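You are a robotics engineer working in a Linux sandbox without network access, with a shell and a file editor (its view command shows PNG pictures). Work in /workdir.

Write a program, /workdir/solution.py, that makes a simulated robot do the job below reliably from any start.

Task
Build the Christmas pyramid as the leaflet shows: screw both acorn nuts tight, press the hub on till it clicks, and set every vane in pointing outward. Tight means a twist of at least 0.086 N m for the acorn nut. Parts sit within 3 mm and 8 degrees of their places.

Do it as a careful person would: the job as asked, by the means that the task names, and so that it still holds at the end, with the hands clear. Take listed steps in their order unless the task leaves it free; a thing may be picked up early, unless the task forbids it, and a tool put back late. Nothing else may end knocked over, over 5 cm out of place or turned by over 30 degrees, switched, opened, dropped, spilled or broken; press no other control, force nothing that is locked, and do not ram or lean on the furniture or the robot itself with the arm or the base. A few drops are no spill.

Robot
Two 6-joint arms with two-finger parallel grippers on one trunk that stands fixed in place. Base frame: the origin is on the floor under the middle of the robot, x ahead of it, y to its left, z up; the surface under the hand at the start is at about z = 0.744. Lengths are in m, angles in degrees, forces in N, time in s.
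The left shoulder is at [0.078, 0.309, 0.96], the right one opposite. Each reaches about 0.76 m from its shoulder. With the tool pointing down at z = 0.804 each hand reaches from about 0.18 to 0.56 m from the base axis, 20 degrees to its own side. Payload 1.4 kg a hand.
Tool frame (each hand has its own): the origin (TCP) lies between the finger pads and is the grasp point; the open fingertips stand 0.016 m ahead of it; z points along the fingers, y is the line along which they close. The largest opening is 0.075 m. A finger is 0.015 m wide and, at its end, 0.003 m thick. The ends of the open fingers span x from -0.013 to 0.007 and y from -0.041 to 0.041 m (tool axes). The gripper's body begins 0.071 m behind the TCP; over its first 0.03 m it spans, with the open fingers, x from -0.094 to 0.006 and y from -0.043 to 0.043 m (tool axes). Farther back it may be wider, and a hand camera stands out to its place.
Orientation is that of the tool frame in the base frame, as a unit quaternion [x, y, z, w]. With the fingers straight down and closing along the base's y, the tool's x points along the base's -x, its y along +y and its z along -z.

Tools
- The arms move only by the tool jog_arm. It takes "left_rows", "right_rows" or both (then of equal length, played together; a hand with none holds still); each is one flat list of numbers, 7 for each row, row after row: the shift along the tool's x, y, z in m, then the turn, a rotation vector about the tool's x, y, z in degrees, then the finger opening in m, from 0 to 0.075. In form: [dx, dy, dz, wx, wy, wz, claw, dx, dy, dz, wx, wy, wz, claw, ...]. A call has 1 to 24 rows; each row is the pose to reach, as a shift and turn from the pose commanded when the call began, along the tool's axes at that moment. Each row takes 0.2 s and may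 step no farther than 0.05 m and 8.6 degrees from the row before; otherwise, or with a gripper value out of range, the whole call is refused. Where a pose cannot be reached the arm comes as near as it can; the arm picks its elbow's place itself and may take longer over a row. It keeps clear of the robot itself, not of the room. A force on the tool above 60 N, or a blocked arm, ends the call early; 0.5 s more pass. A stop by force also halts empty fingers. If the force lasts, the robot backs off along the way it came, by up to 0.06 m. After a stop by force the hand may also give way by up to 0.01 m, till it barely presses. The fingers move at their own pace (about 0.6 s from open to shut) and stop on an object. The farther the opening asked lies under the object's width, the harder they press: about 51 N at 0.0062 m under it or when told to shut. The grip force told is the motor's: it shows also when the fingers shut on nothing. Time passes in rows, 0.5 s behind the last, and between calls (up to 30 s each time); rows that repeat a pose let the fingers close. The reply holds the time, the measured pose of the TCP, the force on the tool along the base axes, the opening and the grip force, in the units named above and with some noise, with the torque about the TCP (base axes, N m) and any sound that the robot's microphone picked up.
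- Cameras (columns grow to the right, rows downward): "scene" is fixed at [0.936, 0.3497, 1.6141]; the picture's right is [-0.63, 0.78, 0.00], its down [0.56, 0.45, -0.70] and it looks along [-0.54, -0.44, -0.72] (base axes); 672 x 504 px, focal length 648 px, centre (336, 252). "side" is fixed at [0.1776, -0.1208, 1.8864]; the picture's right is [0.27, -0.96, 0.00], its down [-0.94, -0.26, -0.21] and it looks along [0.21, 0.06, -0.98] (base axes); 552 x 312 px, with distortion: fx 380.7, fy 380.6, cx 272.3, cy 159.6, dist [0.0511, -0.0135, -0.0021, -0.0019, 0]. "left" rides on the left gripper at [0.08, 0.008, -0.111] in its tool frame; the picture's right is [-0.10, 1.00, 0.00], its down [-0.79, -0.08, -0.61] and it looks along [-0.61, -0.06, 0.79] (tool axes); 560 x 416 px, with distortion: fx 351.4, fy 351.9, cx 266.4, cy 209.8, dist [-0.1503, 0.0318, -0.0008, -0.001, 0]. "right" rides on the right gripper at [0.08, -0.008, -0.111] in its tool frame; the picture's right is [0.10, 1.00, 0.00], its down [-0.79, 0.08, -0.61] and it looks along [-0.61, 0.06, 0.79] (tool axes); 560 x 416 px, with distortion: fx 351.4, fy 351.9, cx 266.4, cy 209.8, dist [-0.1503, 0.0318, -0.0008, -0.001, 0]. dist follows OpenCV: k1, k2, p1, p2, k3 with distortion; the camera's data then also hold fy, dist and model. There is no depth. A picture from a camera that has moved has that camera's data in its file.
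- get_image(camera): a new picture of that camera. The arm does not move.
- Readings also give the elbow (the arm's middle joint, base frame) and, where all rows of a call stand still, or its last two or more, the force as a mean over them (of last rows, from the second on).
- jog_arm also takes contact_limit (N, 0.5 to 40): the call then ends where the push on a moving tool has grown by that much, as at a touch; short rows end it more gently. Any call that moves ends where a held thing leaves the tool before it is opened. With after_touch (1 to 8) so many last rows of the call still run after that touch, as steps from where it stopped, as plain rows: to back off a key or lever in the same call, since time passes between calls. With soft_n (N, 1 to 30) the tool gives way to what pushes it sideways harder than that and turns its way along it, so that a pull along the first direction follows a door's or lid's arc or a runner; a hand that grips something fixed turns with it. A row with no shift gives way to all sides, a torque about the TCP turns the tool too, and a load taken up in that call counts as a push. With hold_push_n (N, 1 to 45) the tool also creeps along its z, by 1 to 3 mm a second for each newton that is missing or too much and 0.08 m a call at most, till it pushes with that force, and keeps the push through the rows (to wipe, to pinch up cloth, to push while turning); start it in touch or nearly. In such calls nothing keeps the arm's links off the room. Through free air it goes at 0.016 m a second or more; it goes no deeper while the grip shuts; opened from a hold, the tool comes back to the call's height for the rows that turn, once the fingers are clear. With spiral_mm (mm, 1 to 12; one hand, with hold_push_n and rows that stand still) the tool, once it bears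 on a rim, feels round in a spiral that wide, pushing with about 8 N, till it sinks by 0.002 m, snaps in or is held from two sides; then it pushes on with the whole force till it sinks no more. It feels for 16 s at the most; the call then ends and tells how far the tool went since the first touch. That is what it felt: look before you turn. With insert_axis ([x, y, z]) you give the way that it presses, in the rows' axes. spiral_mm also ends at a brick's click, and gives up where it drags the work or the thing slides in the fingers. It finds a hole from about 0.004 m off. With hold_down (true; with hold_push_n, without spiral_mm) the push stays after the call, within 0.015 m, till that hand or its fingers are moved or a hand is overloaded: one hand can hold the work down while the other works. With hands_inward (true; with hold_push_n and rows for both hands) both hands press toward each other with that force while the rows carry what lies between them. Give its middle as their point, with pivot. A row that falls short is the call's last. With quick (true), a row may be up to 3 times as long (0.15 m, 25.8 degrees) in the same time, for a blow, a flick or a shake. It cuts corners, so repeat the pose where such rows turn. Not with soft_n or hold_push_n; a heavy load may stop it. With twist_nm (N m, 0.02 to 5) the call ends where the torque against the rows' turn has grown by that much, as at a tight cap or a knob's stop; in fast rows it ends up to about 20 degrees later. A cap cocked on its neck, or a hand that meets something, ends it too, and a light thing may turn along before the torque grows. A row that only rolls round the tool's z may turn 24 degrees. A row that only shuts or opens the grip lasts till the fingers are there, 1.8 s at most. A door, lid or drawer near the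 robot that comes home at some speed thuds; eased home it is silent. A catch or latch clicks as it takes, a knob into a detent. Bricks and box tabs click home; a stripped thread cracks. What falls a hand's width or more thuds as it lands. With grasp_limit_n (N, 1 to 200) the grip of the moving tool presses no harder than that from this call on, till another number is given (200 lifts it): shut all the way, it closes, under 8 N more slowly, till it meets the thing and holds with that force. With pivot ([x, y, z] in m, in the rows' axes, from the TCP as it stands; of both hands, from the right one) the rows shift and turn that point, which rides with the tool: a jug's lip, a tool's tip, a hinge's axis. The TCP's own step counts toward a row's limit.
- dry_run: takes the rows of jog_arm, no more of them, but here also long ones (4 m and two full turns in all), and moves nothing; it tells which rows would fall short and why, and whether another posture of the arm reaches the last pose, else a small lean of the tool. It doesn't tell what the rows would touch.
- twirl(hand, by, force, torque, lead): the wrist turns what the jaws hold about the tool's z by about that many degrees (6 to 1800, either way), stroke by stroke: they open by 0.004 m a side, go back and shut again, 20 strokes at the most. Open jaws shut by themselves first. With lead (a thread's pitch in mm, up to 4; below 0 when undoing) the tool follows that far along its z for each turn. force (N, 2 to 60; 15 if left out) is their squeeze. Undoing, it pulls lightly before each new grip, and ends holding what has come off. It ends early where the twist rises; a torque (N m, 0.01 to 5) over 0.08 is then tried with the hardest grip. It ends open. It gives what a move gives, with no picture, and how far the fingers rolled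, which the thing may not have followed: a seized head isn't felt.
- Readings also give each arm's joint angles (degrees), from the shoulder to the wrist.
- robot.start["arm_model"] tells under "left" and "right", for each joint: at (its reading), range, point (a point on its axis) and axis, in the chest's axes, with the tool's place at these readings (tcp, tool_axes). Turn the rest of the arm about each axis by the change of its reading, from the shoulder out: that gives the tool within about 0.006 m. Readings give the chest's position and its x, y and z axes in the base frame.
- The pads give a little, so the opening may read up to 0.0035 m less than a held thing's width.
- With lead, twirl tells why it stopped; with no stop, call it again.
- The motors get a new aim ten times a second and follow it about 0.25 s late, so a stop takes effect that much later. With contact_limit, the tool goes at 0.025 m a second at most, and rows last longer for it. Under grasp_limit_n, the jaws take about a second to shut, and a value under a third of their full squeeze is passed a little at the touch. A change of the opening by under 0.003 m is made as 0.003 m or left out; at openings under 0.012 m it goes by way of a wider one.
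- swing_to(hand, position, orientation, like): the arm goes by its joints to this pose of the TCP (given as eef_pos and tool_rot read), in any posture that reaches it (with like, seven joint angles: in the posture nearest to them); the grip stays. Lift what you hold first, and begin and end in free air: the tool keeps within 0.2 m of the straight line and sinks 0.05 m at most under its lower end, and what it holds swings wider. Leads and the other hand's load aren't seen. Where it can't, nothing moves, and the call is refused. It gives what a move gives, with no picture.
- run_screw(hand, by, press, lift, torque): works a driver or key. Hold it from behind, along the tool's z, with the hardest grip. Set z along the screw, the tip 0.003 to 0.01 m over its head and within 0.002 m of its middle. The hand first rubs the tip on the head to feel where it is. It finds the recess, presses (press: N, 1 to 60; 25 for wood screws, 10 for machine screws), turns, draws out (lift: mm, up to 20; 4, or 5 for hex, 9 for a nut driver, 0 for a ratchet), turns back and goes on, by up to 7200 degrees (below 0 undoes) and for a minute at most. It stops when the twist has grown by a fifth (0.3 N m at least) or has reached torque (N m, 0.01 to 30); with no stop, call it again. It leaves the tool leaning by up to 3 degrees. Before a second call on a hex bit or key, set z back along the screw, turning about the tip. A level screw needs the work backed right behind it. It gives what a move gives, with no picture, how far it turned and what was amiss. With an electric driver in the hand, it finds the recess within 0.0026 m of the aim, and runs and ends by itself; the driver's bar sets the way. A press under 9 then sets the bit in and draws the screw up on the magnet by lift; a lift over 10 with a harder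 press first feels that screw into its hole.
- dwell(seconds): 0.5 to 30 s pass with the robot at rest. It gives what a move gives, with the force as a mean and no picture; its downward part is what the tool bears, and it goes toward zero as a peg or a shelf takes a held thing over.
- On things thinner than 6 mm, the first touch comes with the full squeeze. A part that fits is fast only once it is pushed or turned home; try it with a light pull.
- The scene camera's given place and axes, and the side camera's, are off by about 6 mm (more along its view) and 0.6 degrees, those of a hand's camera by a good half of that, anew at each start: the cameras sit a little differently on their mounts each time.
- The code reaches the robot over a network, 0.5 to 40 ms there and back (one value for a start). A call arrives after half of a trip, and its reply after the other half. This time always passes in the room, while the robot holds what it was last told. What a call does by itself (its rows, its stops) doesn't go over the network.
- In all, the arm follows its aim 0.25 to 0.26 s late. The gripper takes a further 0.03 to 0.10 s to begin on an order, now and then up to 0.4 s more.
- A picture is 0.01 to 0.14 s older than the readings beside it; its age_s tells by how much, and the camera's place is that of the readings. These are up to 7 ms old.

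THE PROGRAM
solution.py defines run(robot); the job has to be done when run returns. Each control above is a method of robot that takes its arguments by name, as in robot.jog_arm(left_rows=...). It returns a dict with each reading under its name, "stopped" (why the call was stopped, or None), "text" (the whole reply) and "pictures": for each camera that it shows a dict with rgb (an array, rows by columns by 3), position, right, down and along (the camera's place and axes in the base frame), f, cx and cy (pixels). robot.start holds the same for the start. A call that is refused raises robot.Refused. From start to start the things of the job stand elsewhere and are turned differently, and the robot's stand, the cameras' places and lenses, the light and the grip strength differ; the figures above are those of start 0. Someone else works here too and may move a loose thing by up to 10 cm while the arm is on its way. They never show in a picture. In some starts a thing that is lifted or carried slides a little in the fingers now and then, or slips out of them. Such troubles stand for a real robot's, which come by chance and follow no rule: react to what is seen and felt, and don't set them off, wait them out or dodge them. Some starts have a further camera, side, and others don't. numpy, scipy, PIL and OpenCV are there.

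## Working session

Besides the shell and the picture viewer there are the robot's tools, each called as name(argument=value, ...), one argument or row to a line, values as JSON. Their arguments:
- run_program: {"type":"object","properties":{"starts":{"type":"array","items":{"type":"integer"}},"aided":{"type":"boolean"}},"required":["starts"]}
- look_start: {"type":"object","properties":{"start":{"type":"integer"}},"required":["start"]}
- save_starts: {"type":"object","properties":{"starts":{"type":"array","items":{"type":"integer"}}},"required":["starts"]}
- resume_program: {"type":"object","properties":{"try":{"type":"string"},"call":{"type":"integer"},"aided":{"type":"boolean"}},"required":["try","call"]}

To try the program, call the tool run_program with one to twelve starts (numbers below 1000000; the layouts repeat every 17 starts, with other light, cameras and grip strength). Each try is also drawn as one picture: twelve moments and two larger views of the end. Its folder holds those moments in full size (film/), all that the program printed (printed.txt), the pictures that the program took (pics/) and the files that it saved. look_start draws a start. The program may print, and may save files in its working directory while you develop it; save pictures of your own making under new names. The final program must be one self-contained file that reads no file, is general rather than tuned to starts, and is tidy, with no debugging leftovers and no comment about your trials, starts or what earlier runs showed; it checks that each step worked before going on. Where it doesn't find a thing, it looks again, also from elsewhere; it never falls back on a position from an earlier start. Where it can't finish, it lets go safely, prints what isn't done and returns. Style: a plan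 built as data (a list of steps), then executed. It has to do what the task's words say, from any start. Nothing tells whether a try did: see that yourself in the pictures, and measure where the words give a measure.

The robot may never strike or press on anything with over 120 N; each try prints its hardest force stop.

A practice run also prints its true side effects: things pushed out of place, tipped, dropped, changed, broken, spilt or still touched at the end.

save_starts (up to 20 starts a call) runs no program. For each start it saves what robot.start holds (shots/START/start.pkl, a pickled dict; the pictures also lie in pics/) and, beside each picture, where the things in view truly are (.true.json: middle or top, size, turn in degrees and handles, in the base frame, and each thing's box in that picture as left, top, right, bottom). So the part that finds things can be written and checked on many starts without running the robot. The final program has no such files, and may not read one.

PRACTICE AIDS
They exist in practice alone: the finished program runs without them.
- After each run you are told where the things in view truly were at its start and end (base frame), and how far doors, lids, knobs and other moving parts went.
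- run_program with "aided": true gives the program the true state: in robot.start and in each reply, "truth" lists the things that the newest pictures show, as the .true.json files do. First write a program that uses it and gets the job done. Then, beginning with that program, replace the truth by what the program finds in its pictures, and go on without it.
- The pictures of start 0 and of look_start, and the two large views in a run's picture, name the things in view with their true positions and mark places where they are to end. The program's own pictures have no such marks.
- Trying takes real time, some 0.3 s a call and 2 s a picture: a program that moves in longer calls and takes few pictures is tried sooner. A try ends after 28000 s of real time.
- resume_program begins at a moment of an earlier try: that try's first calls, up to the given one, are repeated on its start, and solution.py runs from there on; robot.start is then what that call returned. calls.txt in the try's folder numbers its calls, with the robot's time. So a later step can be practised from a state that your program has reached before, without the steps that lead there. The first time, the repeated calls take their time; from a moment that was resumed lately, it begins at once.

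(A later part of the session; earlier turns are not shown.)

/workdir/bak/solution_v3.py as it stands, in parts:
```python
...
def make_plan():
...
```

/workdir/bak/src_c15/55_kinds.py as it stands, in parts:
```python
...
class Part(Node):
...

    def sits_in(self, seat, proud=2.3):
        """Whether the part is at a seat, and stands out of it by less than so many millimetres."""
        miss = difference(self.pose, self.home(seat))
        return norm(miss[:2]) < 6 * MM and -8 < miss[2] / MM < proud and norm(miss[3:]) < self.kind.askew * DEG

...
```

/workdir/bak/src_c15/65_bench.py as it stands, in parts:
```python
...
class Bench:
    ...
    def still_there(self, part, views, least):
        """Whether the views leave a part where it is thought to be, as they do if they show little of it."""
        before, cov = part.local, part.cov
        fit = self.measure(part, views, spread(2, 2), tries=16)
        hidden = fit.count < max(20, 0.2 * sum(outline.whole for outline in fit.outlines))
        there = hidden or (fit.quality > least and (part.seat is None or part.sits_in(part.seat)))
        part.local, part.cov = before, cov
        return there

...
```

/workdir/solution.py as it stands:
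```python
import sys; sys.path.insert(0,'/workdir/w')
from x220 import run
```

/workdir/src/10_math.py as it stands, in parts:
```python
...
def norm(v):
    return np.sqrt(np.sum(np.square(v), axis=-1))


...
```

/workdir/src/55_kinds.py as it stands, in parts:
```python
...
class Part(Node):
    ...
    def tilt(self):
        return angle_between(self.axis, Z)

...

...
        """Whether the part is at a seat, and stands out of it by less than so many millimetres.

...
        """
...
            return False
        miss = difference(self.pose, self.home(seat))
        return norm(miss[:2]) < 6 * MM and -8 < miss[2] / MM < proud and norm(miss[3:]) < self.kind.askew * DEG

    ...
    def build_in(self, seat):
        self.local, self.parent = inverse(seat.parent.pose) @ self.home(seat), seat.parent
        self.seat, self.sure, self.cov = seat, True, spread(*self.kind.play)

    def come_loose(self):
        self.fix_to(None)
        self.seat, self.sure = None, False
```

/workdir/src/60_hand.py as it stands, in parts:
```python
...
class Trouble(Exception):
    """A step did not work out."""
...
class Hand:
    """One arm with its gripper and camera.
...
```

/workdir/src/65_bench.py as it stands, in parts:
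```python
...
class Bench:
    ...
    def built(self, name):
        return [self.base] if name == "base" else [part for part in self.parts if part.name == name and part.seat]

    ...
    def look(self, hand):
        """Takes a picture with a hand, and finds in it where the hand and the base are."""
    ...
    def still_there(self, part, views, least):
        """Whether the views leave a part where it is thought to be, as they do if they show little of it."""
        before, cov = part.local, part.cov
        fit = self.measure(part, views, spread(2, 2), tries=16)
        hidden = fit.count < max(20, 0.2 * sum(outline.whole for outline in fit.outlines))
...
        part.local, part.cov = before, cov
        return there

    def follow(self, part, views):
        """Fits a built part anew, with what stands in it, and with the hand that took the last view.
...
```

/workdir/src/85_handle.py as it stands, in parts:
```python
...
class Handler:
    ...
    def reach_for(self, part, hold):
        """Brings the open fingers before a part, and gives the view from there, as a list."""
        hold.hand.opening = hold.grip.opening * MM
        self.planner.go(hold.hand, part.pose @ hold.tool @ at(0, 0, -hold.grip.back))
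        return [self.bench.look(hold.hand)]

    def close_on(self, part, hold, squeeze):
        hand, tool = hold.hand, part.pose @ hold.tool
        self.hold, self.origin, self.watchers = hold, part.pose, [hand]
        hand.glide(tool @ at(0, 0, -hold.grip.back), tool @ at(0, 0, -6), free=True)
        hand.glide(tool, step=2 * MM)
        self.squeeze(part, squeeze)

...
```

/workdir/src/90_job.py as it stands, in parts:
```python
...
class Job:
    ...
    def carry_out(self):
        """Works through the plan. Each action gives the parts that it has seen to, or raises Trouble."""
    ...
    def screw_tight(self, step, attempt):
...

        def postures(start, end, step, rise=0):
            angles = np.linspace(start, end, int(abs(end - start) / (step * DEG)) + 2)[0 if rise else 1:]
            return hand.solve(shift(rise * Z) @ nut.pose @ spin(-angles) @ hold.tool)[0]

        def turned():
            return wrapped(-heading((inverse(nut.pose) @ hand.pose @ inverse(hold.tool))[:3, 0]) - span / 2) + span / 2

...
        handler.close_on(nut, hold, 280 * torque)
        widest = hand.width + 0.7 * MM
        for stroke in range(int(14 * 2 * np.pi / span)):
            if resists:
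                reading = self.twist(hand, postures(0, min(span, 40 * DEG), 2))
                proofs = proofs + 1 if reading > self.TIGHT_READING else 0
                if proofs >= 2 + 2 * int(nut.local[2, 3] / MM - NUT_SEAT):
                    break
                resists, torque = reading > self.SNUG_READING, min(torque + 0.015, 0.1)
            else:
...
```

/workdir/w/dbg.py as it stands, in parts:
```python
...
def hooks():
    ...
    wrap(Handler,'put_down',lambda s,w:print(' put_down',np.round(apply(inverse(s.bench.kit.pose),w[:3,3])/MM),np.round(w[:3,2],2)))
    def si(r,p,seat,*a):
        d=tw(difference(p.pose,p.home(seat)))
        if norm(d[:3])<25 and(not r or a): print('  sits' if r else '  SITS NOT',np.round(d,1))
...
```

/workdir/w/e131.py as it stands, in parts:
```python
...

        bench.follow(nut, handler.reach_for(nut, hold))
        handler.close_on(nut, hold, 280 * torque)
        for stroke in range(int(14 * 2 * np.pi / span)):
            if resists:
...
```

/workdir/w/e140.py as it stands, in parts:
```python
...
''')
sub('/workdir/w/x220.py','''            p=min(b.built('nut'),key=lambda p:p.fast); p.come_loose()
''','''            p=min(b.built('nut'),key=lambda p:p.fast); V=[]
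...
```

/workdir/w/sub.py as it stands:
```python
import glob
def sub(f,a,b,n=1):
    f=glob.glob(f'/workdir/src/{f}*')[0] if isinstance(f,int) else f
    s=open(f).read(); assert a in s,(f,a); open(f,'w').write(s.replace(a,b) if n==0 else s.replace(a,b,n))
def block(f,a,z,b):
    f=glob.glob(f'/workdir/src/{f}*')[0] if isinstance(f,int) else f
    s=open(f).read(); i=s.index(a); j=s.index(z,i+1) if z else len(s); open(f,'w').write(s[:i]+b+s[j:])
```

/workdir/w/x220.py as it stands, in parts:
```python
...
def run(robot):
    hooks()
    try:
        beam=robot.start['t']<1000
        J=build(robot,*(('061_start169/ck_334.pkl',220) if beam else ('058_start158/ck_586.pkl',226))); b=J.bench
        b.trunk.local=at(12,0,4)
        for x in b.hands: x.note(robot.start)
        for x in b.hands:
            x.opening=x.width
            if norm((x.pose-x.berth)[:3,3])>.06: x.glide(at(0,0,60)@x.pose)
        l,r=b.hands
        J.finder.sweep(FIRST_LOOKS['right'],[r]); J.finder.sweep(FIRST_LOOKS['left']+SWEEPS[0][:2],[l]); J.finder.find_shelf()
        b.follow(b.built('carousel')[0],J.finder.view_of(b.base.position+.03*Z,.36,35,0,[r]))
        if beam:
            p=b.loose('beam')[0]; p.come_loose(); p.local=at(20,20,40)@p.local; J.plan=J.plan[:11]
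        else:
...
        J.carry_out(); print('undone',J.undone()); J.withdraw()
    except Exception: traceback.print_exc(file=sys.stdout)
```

```bash
cd /workdir/w; cat > e141.py <<'E'
from sub import *
sub(55,'''    def sits_in(self, seat, proud=2.3):
        """Whether the part is at a seat, and stands out of it by less than so many millimetres."""
''','''    def sits_in(self, seat, proud=2.3, aside=4.5):
        """Whether the part is at a seat, and stands out of it by less than so many millimetres.

        A part as round as a ball hardly shows its tilt. It shows that it leans by how far its middle is aside.
        """
        if self.kind.nests and norm((self.patch - seat.position)[:2]) > aside * MM:
            return False
''')
sub(65,'part.sits_in(part.seat)))','part.sits_in(part.seat, aside=2.8)))')
sub(90,'''        bench.follow(nut, handler.reach_for(nut, hold))
        handler.close_on(nut, hold, 280 * torque)
''','''        views = handler.reach_for(nut, hold)
        if attempt == 0 and not bench.still_there(nut, views, 0.42):
            nut.come_loose()
            raise Trouble("the nut is not seen on its stud")
        bench.follow(nut, views)
        handler.close_on(nut, hold, 280 * torque)
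''')
block('/workdir/w/x220.py',"            p=min(b.built('nut')","        J.carry_out()",'''            p=min(b.built('nut'),key=lambda p:p.fast); p.build_in(p.seat); J.plan=J.plan[:15]
            S=Hand.settle; n=[0]
            def settle(s,g):
                n[0]+=1; S(s,g)
                if n[0]>2: b.look(s); raise SystemError('enough')
            Hand.settle=settle
''')
E
grep -q "aside=4.5" ../src/55_kinds.py || python e141.py; tail -14 x220.py; printf "import sys; sys.path.insert(0,'/workdir/w')\nfrom x220 import run\n" > ../solution.py; python -c "import x220"
```

```text
        l,r=b.hands
        J.finder.sweep(FIRST_LOOKS['right'],[r]); J.finder.sweep(FIRST_LOOKS['left']+SWEEPS[0][:2],[l]); J.finder.find_shelf()
        b.follow(b.built('carousel')[0],J.finder.view_of(b.base.position+.03*Z,.36,35,0,[r]))
        if beam:
            p=b.loose('beam')[0]; p.come_loose(); p.local=at(20,20,40)@p.local; J.plan=J.plan[:11]
        else:
            p=min(b.built('nut'),key=lambda p:p.fast); p.build_in(p.seat); J.plan=J.plan[:15]
            S=Hand.settle; n=[0]
            def settle(s,g):
                n[0]+=1; S(s,g)
                if n[0]>2: b.look(s); raise SystemError('enough')
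            Hand.settle=settle
        J.carry_out(); print('undone',J.undone()); J.withdraw()
    except Exception: traceback.print_exc(file=sys.stdout)
```

save_starts(
  starts=[226],
)

```text
shots/226: start.pkl, pics/000_scene.true.json, pics/000_right.true.json, pics/000_left.true.json, pics/000_side.true.json
```

resume_program(
  try="067_start226",
  call=553,
)

```text
start 226: the program ran to its end; ended at 1319 s after 29 calls; force stops 0; side effects: none; picture: runs/072_start226/film.png
truly, at the start (base frame, m): carousel with spindle middle [0.452, 0.184, 0.825], turned -60.0 degrees; turned angel middle [0.424, 0.4, 0.759], turned 21.0 degrees; turned spruce middle [0.412, 0.326, 0.771], turned 71.0 degrees; turned pillar middle [0.472, 0.284, 0.82], turned -90.0 degrees; turned pillar middle [0.471, 0.344, 0.82], turned -90.0 degrees; cross beam middle [0.224, -0.016, 0.76], turned -90.0 degrees; pyramid vane middle [0.435, -0.196, 0.772], turned 0.0 degrees; pyramid vane middle [0.435, -0.276, 0.772], turned 0.0 degrees; pyramid vane middle [0.435, -0.356, 0.772], turned 0.0 degrees; pyramid vane middle [0.285, -0.196, 0.772], turned 0.0 degrees; pyramid vane middle [0.285, -0.276, 0.772], turned 0.0 degrees; pyramid vane middle [0.285, -0.356, 0.772], turned 0.0 degrees; wax tea light middle [0.247, 0.134, 0.755], turned -90.0 degrees; wax tea light middle [0.196, 0.215, 0.752], turned 163.0 degrees; wax tea light middle [0.247, 0.274, 0.755], turned -90.0 degrees; wax tea light middle [0.264, 0.347, 0.755], turned -18.0 degrees
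truly, at the end (base frame, m): carousel with spindle middle [0.389, -0.023, 0.846], turned -114.0 degrees; turned angel middle [0.417, -0.036, 0.795], turned -28.0 degrees; turned spruce middle [0.36, -0.01, 0.795], turned 167.0 degrees; turned pillar middle [0.39, -0.097, 0.824], turned -180.0 degrees; turned pillar middle [0.387, 0.051, 0.824], turned -2.0 degrees; cross beam middle [0.389, -0.022, 0.882], turned -89.0 degrees; pyramid vane middle [0.435, -0.196, 0.772], turned 0.0 degrees; pyramid vane middle [0.435, -0.276, 0.772], turned 0.0 degrees; pyramid vane middle [0.435, -0.356, 0.772], turned 0.0 degrees; pyramid vane middle [0.285, -0.196, 0.772], turned 0.0 degrees; pyramid vane middle [0.285, -0.276, 0.772], turned 0.0 degrees; pyramid vane middle [0.285, -0.356, 0.772], turned 0.0 degrees; wax tea light middle [0.455, -0.073, 0.767], turned -149.0 degrees; wax tea light middle [0.322, 0.028, 0.767], turned -119.0 degrees; wax tea light middle [0.453, 0.029, 0.767], turned -7.0 degrees; wax tea light middle [0.324, -0.075, 0.767], turned 166.0 degrees
```

```bash
cd /workdir; cp bak/solution_v3.py solution.py; d=$(ls -dt runs/*_start226 | head -1); echo $d; tail -n +9 $d/log.txt | cut -c1-150 | head -70; ls $d/pics | grep png | tr '\n' ' '
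```

```text
runs/072_start226
  look 26 r q 0.75 [-1.3  0.7 -0.1  0.  -0.  -0. ] base [-0.  -0.1  0.1] 
  follow carousel [  0.    0.3  -0.    0.1   0.1 -21.7] [ 0.1  0.3 21.1]
== screw tight nut attempt 0 call 26 t 1311 wall 50 cpu 6
 choose turning_hold nut R pose 13 grip 0 yaw 30 lean 7 cost 4.1
  look 29 r q 0.74 [ 0.9 -0.   1.3  0.1 -0.1  0.1] base [0. 0. 0.] 
  still_there nut q 0.60 64 [ 0.3  3.6  2.1 -1.7  1.3 -0. ]
Traceback (most recent call last):
  File "/workdir/w/x220.py", line 33, in run
    J.carry_out(); print('undone',J.undone()); J.withdraw()
    ~~~~~~~~~~~^^
  File "/workdir/src/90_job.py", line 60, in carry_out
    self.results[number] = actions[step.action](step, attempts[number])
                           ~~~~~~~~~~~~~~~~~~~~^^^^^^^^^^^^^^^^^^^^^^^^
  File "/workdir/w/dbg.py", line 36, in g
    r=f(s,*a,**k)
  File "/workdir/src/90_job.py", line 261, in screw_tight
    if attempt == 0 and not bench.still_there(nut, views, 0.42):
                            ~~~~~~~~~~~~~~~~~^^^^^^^^^^^^^^^^^^
  File "/workdir/src/65_bench.py", line 133, in still_there
    there = hidden or (fit.quality > least and (part.seat is None or part.sits_in(part.seat, aside=2.8)))
                                                                     ~~~~~~~~~~~~^^^^^^^^^^^^^^^^^^^^^^
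  File "/workdir/w/dbg.py", line 37, in g
    if after: after(r,s,*a,**k)
              ~~~~~^^^^^^^^^^^^
TypeError: hooks.<locals>.si() got an unexpected keyword argument 'aside'
609_right.png 614_right.png 616_right.png 621_left.png 623_left.png 625_left.png 628_left.png 633_right.png 635_right.png 639_right.png 
```

```bash
cd /workdir; sed -i 's/def si(r,p,seat,\*a):/def si(r,p,seat,*a,**k):/' w/dbg.py; grep -n "def si" w/dbg.py; printf "import sys; sys.path.insert(0,'/workdir/w')\nfrom x220 import run\n" > solution.py
```

```text
53:    def si(r,p,seat,*a,**k):
```

resume_program(
  try="067_start226",
  call=553,
)

```text
start 226: the program ran to its end; ended at 1461 s after 88 calls; force stops 0; side effects: none; picture: runs/073_start226/film.png
truly, at the start (base frame, m): carousel with spindle middle [0.452, 0.184, 0.825], turned -60.0 degrees; turned angel middle [0.424, 0.4, 0.759], turned 21.0 degrees; turned spruce middle [0.412, 0.326, 0.771], turned 71.0 degrees; turned pillar middle [0.472, 0.284, 0.82], turned -90.0 degrees; turned pillar middle [0.471, 0.344, 0.82], turned -90.0 degrees; cross beam middle [0.224, -0.016, 0.76], turned -90.0 degrees; pyramid vane middle [0.435, -0.196, 0.772], turned 0.0 degrees; pyramid vane middle [0.435, -0.276, 0.772], turned 0.0 degrees; pyramid vane middle [0.435, -0.356, 0.772], turned 0.0 degrees; pyramid vane middle [0.285, -0.196, 0.772], turned 0.0 degrees; pyramid vane middle [0.285, -0.276, 0.772], turned 0.0 degrees; pyramid vane middle [0.285, -0.356, 0.772], turned 0.0 degrees; wax tea light middle [0.247, 0.134, 0.755], turned -90.0 degrees; wax tea light middle [0.196, 0.215, 0.752], turned 163.0 degrees; wax tea light middle [0.247, 0.274, 0.755], turned -90.0 degrees; wax tea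 light middle [0.264, 0.347, 0.755], turned -18.0 degrees
truly, at the end (base frame, m): carousel with spindle middle [0.389, -0.023, 0.846], turned -114.0 degrees; turned angel middle [0.417, -0.035, 0.795], turned -28.0 degrees; turned spruce middle [0.36, -0.01, 0.795], turned 167.0 degrees; turned pillar middle [0.39, -0.097, 0.824], turned 178.0 degrees; turned pillar middle [0.387, 0.051, 0.824], turned -2.0 degrees; cross beam middle [0.389, -0.022, 0.882], turned -89.0 degrees; pyramid vane middle [0.435, -0.196, 0.772], turned 0.0 degrees; pyramid vane middle [0.435, -0.276, 0.772], turned 0.0 degrees; pyramid vane middle [0.435, -0.356, 0.772], turned 0.0 degrees; pyramid vane middle [0.285, -0.196, 0.772], turned 0.0 degrees; pyramid vane middle [0.285, -0.276, 0.772], turned 0.0 degrees; pyramid vane middle [0.285, -0.356, 0.772], turned 0.0 degrees; wax tea light middle [0.455, -0.073, 0.767], turned -149.0 degrees; wax tea light middle [0.322, 0.028, 0.767], turned -119.0 degrees; wax tea light middle [0.453, 0.029, 0.767], turned -7.0 degrees; wax tea light middle [0.324, -0.075, 0.767], turned 166.0 degrees
```

```bash
cd /workdir; cp bak/solution_v3.py solution.py; d=$(ls -dt runs/*_start226 | head -1); echo $d; tail -n +11 $d/log.txt | cut -c1-150 | head -70; ls $d/pics | grep png | tr '\n' ' '
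```

```text
runs/073_start226
== screw tight nut attempt 0 call 26 t 1311 wall 50 cpu 7
 choose turning_hold nut R pose 13 grip 0 yaw 30 lean 7 cost 4.1
  look 29 r q 0.74 [ 0.4  0.3  1.2  0.1 -0.   0.1] base [ 0.  0. -0.] 
  still_there nut q 0.59 64 [ 0.5  3.4  2.2 -1.6  1.1 -0. ]
  SITS NOT [ 0.4  3.4  2.2 -1.6  1.1 -0. ]
screw tight nut: the nut is not seen on its stud
== set in nut attempt 0 call 29 t 1321 wall 59 cpu 8
 inspect nut [  6. -79. 146.] tilt 1
  look 32 r q 0.78 [-0.7  0.4 -0.3  0.1  0.   0. ] base [ 0.2 -0.3  0.2] 
  look 34 r q 0.74 [-0.  -0.9 -0.2 -0.2 -0.1  0. ] base [-0.2  0.1 -0. ] 
  examine 0.69 nut [  6. -77. 146.] tilt 30
  SITS NOT [ -0.9   2.8   0.1 -26.8 -12.3  -0.1]
 choose take nut R pose 0 grip 0 yaw 0 lean -28 cost 1.1
  look 37 r q 0.76 [-0.4  0.7 -0.   0.2  0.1  0.3] base [ 0.  -0.1 -0.1] 
  pick nut q 0.78 49 [ 0.2 -0.1 -0.2  1.4  0.5  0.8]
  jaws 40 w 21.8 g 15.9 F [-1.2 -0.3  0.7] T [0.02 0.02 0.02]
  grip 40 [ 0.2 -0.5  0.  -0.  -0.1 -0. ] w 21.8 g 15.9 F [-1.2 -0.3  0.7] T [0.02 0.02 0.02]
  watch 44 2 angle 59 dist 307
  look 45 l q 0.81 [-0.8 -1.   0.6 -0.  -0.1 -0.2] base [ 0.1  0.1 -0. ] 
  look 46 r q 0.78 [ 1.7 -0.3 -0.7 -0.2  0.1 -0.1] base [-0.2  0.1  0.1] 
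  follow pillar [-0.3 -0.2 -0.1  0.4  0.3 -0. ] [ -0.1 -74.    6.1]
  sight nut q 0.82 57 [ 1.4  0.2 -0.8  0.2  0.1  0.1] 0.78/25 0.72/32
  sight nut q 0.84 59 [ 1.3  0.  -1.1  1.2 -1.5  1.2] 0.82/26 0.68/33
  poised 50 [ 0.3 -0.2  0.1 -0.1 -0.1  0. ]
  lowered 52 True [ 1.6  0.8  0.3  0.3 -0.4 -0.2] w 21.8 g 16.5 F [1.3 0.  2.4] T [0.03 0.03 0.03]
  look 53 l q 0.81 [-0.1  0.1  0.1  0.  -0.  -0. ] base [ 0.3 -0.  -0.3] 
  look 54 r q 0.78 [-0.8  0.2  0.5  0.   0.1 -0. ] base [-0.1 -0.   0.2] 
  follow pillar [ 0.2  0.1 -0.  -0.   0.2 -0. ] [  0.1 -73.9   6.1]
  sight nut q 0.89 56 [ 0.1 -0.  -0.3  0.1  0.5  0. ] 0.84/23 0.73/33
  sight nut q 0.88 54 [ 0.5 -0.   0.   0.   3.4  0. ] 0.81/21 0.80/33
  sits [ 0.2  1.   1.1  0.7 -0.1 -0. ]
  wind 57 j6 112.6 w 21.8 g 15.6 F [ 0.7 -0.5  0.1] T [-0.08 -0.02  0.02]
  look 60 r q 0.76 [-0.5 -0.4 -0.7  0.1 -0.1  0. ] base [-0.5  0.4  0. ] 
  follow pillar [-0.4 -0.1 -0.1  0.2 -0.1 -0. ] [ -0.3 -74.1   6. ]
  still_there nut q 0.77 50 [ 0.   0.1 -0.5  0.3  0.1 -0. ]
== screw tight nut attempt 1 call 60 t 1388 wall 178 cpu 15
 choose turning_hold nut R pose 13 grip 0 yaw 225 lean 7 cost 4.0
  look 63 r q 0.75 [ 0.2  0.5  0.9 -0.2 -0.1  0.1] base [ 0.4  0.1 -0.1] 
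  follow nut [-1.1  0.2  0.1 -0.   0.  -0. ] [ -0.3   0.4 139.7]
  jaws 66 w 21.8 g 9.2 F [0.  0.  0.5] T [-0.03 -0.01  0.  ]
  grip 66 [ 0.6  0.2  0.8  0.2 -0.2  0. ] w 21.8 g 9.2 F [0.  0.  0.5] T [-0.03 -0.01  0.  ]
  screw_tight 68 j6 94.7 w 21.8 g 8.7 F [ 0.4 -0.2  2. ] T [-0.01  0.02  0.05]
  look 72 r q 0.75 [ 0.5  0.2 -0.5  0.2  0.  -0.2] base [-0.1 -0.1 -0. ] 
  follow nut [ 0.2 -0.3  0.  -0.   0.  -0. ] [ -0.1   0.1 139.1]
  grip 74 [-0.   0.8  1.4  0.1 -0.1  0. ] w 21.8 g 9.9 F [-1.2 -0.7 -0.8] T [0.03 0.02 0.01]
  screw_tight 76 j6 94.8 w 21.8 g 10.6 F [ 0.5 -0.6  2.3] T [ 0.02 -0.01  0.04]
  grip 81 [ 0.8  2.   1.2  0.3 -0.3  0.1] w 22.2 g 12.3 F [ 0.5 -0.5  0.1] T [ 0.01 -0.03  0.03]
  screw_tight 83 j6 95.0 w 22.2 g 11.7 F [1.1 0.8 4.2] T [-0.04  0.06  0.02]
  look 88 r q 0.75 [-0.1 -0.3  0.1 -0.   0.   0. ] base [0.1 0.  0. ] 
Traceback (most recent call last):
  File "/workdir/w/x220.py", line 33, in run
    J.carry_out(); print('undone',J.undone()); J.withdraw()
    ~~~~~~~~~~~^^
  File "/workdir/src/90_job.py", line 60, in carry_out
    self.results[number] = actions[step.action](step, attempts[number])
                           ~~~~~~~~~~~~~~~~~~~~^^^^^^^^^^^^^^^^^^^^^^^^
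  File "/workdir/w/dbg.py", line 36, in g
    r=f(s,*a,**k)
  File "/workdir/src/90_job.py", line 287, in screw_tight
    hand.settle(nut.pose @ hold.tool)
    ~~~~~~~~~~~^^^^^^^^^^^^^^^^^^^^^^
  File "/workdir/w/x220.py", line 31, in settle
    if n[0]>2: b.look(s); raise SystemError('enough')
                          ^^^^^^^^^^^^^^^^^^^^^^^^^^^
SystemError: enough
609_right.png 614_right.png 616_right.png 621_left.png 623_left.png 625_left.png 628_left.png 633_right.png 635_right.png 639_right.png 642_right.png 644_right.png 647_right.png 655_left.png 656_right.png 663_left.png 664_right.png 670_right.png 674_right.png 683_right.png 699_right.png 
```

```bash
cd /workdir; cat src/*.py > solution.py; awk 'length>120' solution.py | wc -l; python -m pyflakes solution.py 2>&1 | head; python -c "import solution; print(len(solution.make_plan()))"; cp solution.py bak/solution_v4.py; rm -rf bak/src_c16; cp -r src bak/src_c16; diff bak/solution_v3.py solution.py | grep '^>' | cut -c1-130
```

```text
0
python3.13: No module named pyflakes
24
> # to be clear of the part (mm), what it costs beside the part's other grips, and its tilts about the part's x and y.
> Grip = namedtuple("Grip", "point width opening back cost tilts", defaults=((0, 0),))
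>                  [Grip((0, y, 8), 24.5, 42, 60, abs(y) / 25) for y in (0, -22, 22, -44, 44)]
>                  + [Grip((-4, y, 5), BEAM_TOP, 23, 35, abs(y) / 25, (0, -90)) for y in (0, -35, 35)],
>                  depth=WASHER_TOP + SPINDLE_TOP - BEAM_SEAT, weight=0.25, rests=[(0, 90)], settle=(0, 57), slant=0.6,
>                  folds=2, turns=1, two_sided=True, yaws=(90, 270), skews=((0, -9), (0, 9)),
>                  play=((2, 2, 0.3), (0.2, 0.2, 1))),
>                  + [Grip((14, 0, 15), 6.9, 22, 35, 3), Grip((15, -1.5, 18.2), 12.4, 19, 30, 0, (90, 0))],
>     def sits_in(self, seat, proud=2.3, aside=4.5):
>         """Whether the part is at a seat, and stands out of it by less than so many millimetres.
> 
>         A part as round as a ball hardly shows its tilt. It shows that it leans by how far its middle is aside.
>         """
>         if self.kind.nests and norm((self.patch - seat.position)[:2]) > aside * MM:
>             return False
>         there = hidden or (fit.quality > least and (part.seat is None or part.sits_in(part.seat, aside=2.8)))
>         tools.append(at(*grip.point) @ tilted(grip.tilts) @ turns @ shift(-PAD))
>             narrow = not any(grip.tilts) and np.ptp(solid.corners[:, 1]) < grip.width * MM
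>         if part.kind.two_sided and part.local[2, 0] > 0.5:
>             part.local = part.local @ spin(np.pi)
> SPOT_RADIUS = 58 * MM  # the most that a part needs clear all round: a longer one is turned to fit
>         bench, reach = self.bench, min(part.shape.radius + 8 * MM, SPOT_RADIUS)
>         dots, others = apply(wheres, part.dots), [thing for thing in self.bench.things if thing is not part]
>         jutting = norm((dots - apply(wheres, [part.shape.centre]))[..., :2]) > SPOT_RADIUS
>         fouled = np.any(jutting & (self.planner.gaps_to(others, dots + 9 * MM * Z, 0.0) < 6 * MM), axis=1)
>         steady = ((np.abs(slants) < 0.01) | (kind.turns == 1)) & ~fouled[:, None, None, None]
>     def hindrance(self, part):
>         """The loose part, if there is one, but for which this one could be taken."""
>         parts = self.bench.parts
>         if self.start_costs(part).min() < np.inf:
>             return None
>         for other in [other for other in parts if other is not part and not other.seat]:
>             if norm(other.middle - part.middle) < other.shape.radius + part.shape.radius + 20 * MM:
>                 parts.remove(other)
>                 freed = self.start_costs(part).min() < np.inf
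>                 parts.append(other)
>                 if freed:
>                     return other
>         return None
> 
>         if any(norm(place.local[:3, 3] / MM - hole) < 1 for hole in HOLDERS.get(part.name, ())):
>         hindrance = None if hold else handler.hindrance(part)
>         if hindrance:
>             hold, where = handler.stopover(hindrance, 0)
>         handler.pick(hindrance or part, hold, trust)
>         views = handler.reach_for(nut, hold)
>         if attempt == 0 and not bench.still_there(nut, views, 0.42):
>             nut.come_loose()
>             raise Trouble("the nut is not seen on its stud")
>         bench.follow(nut, views)
```

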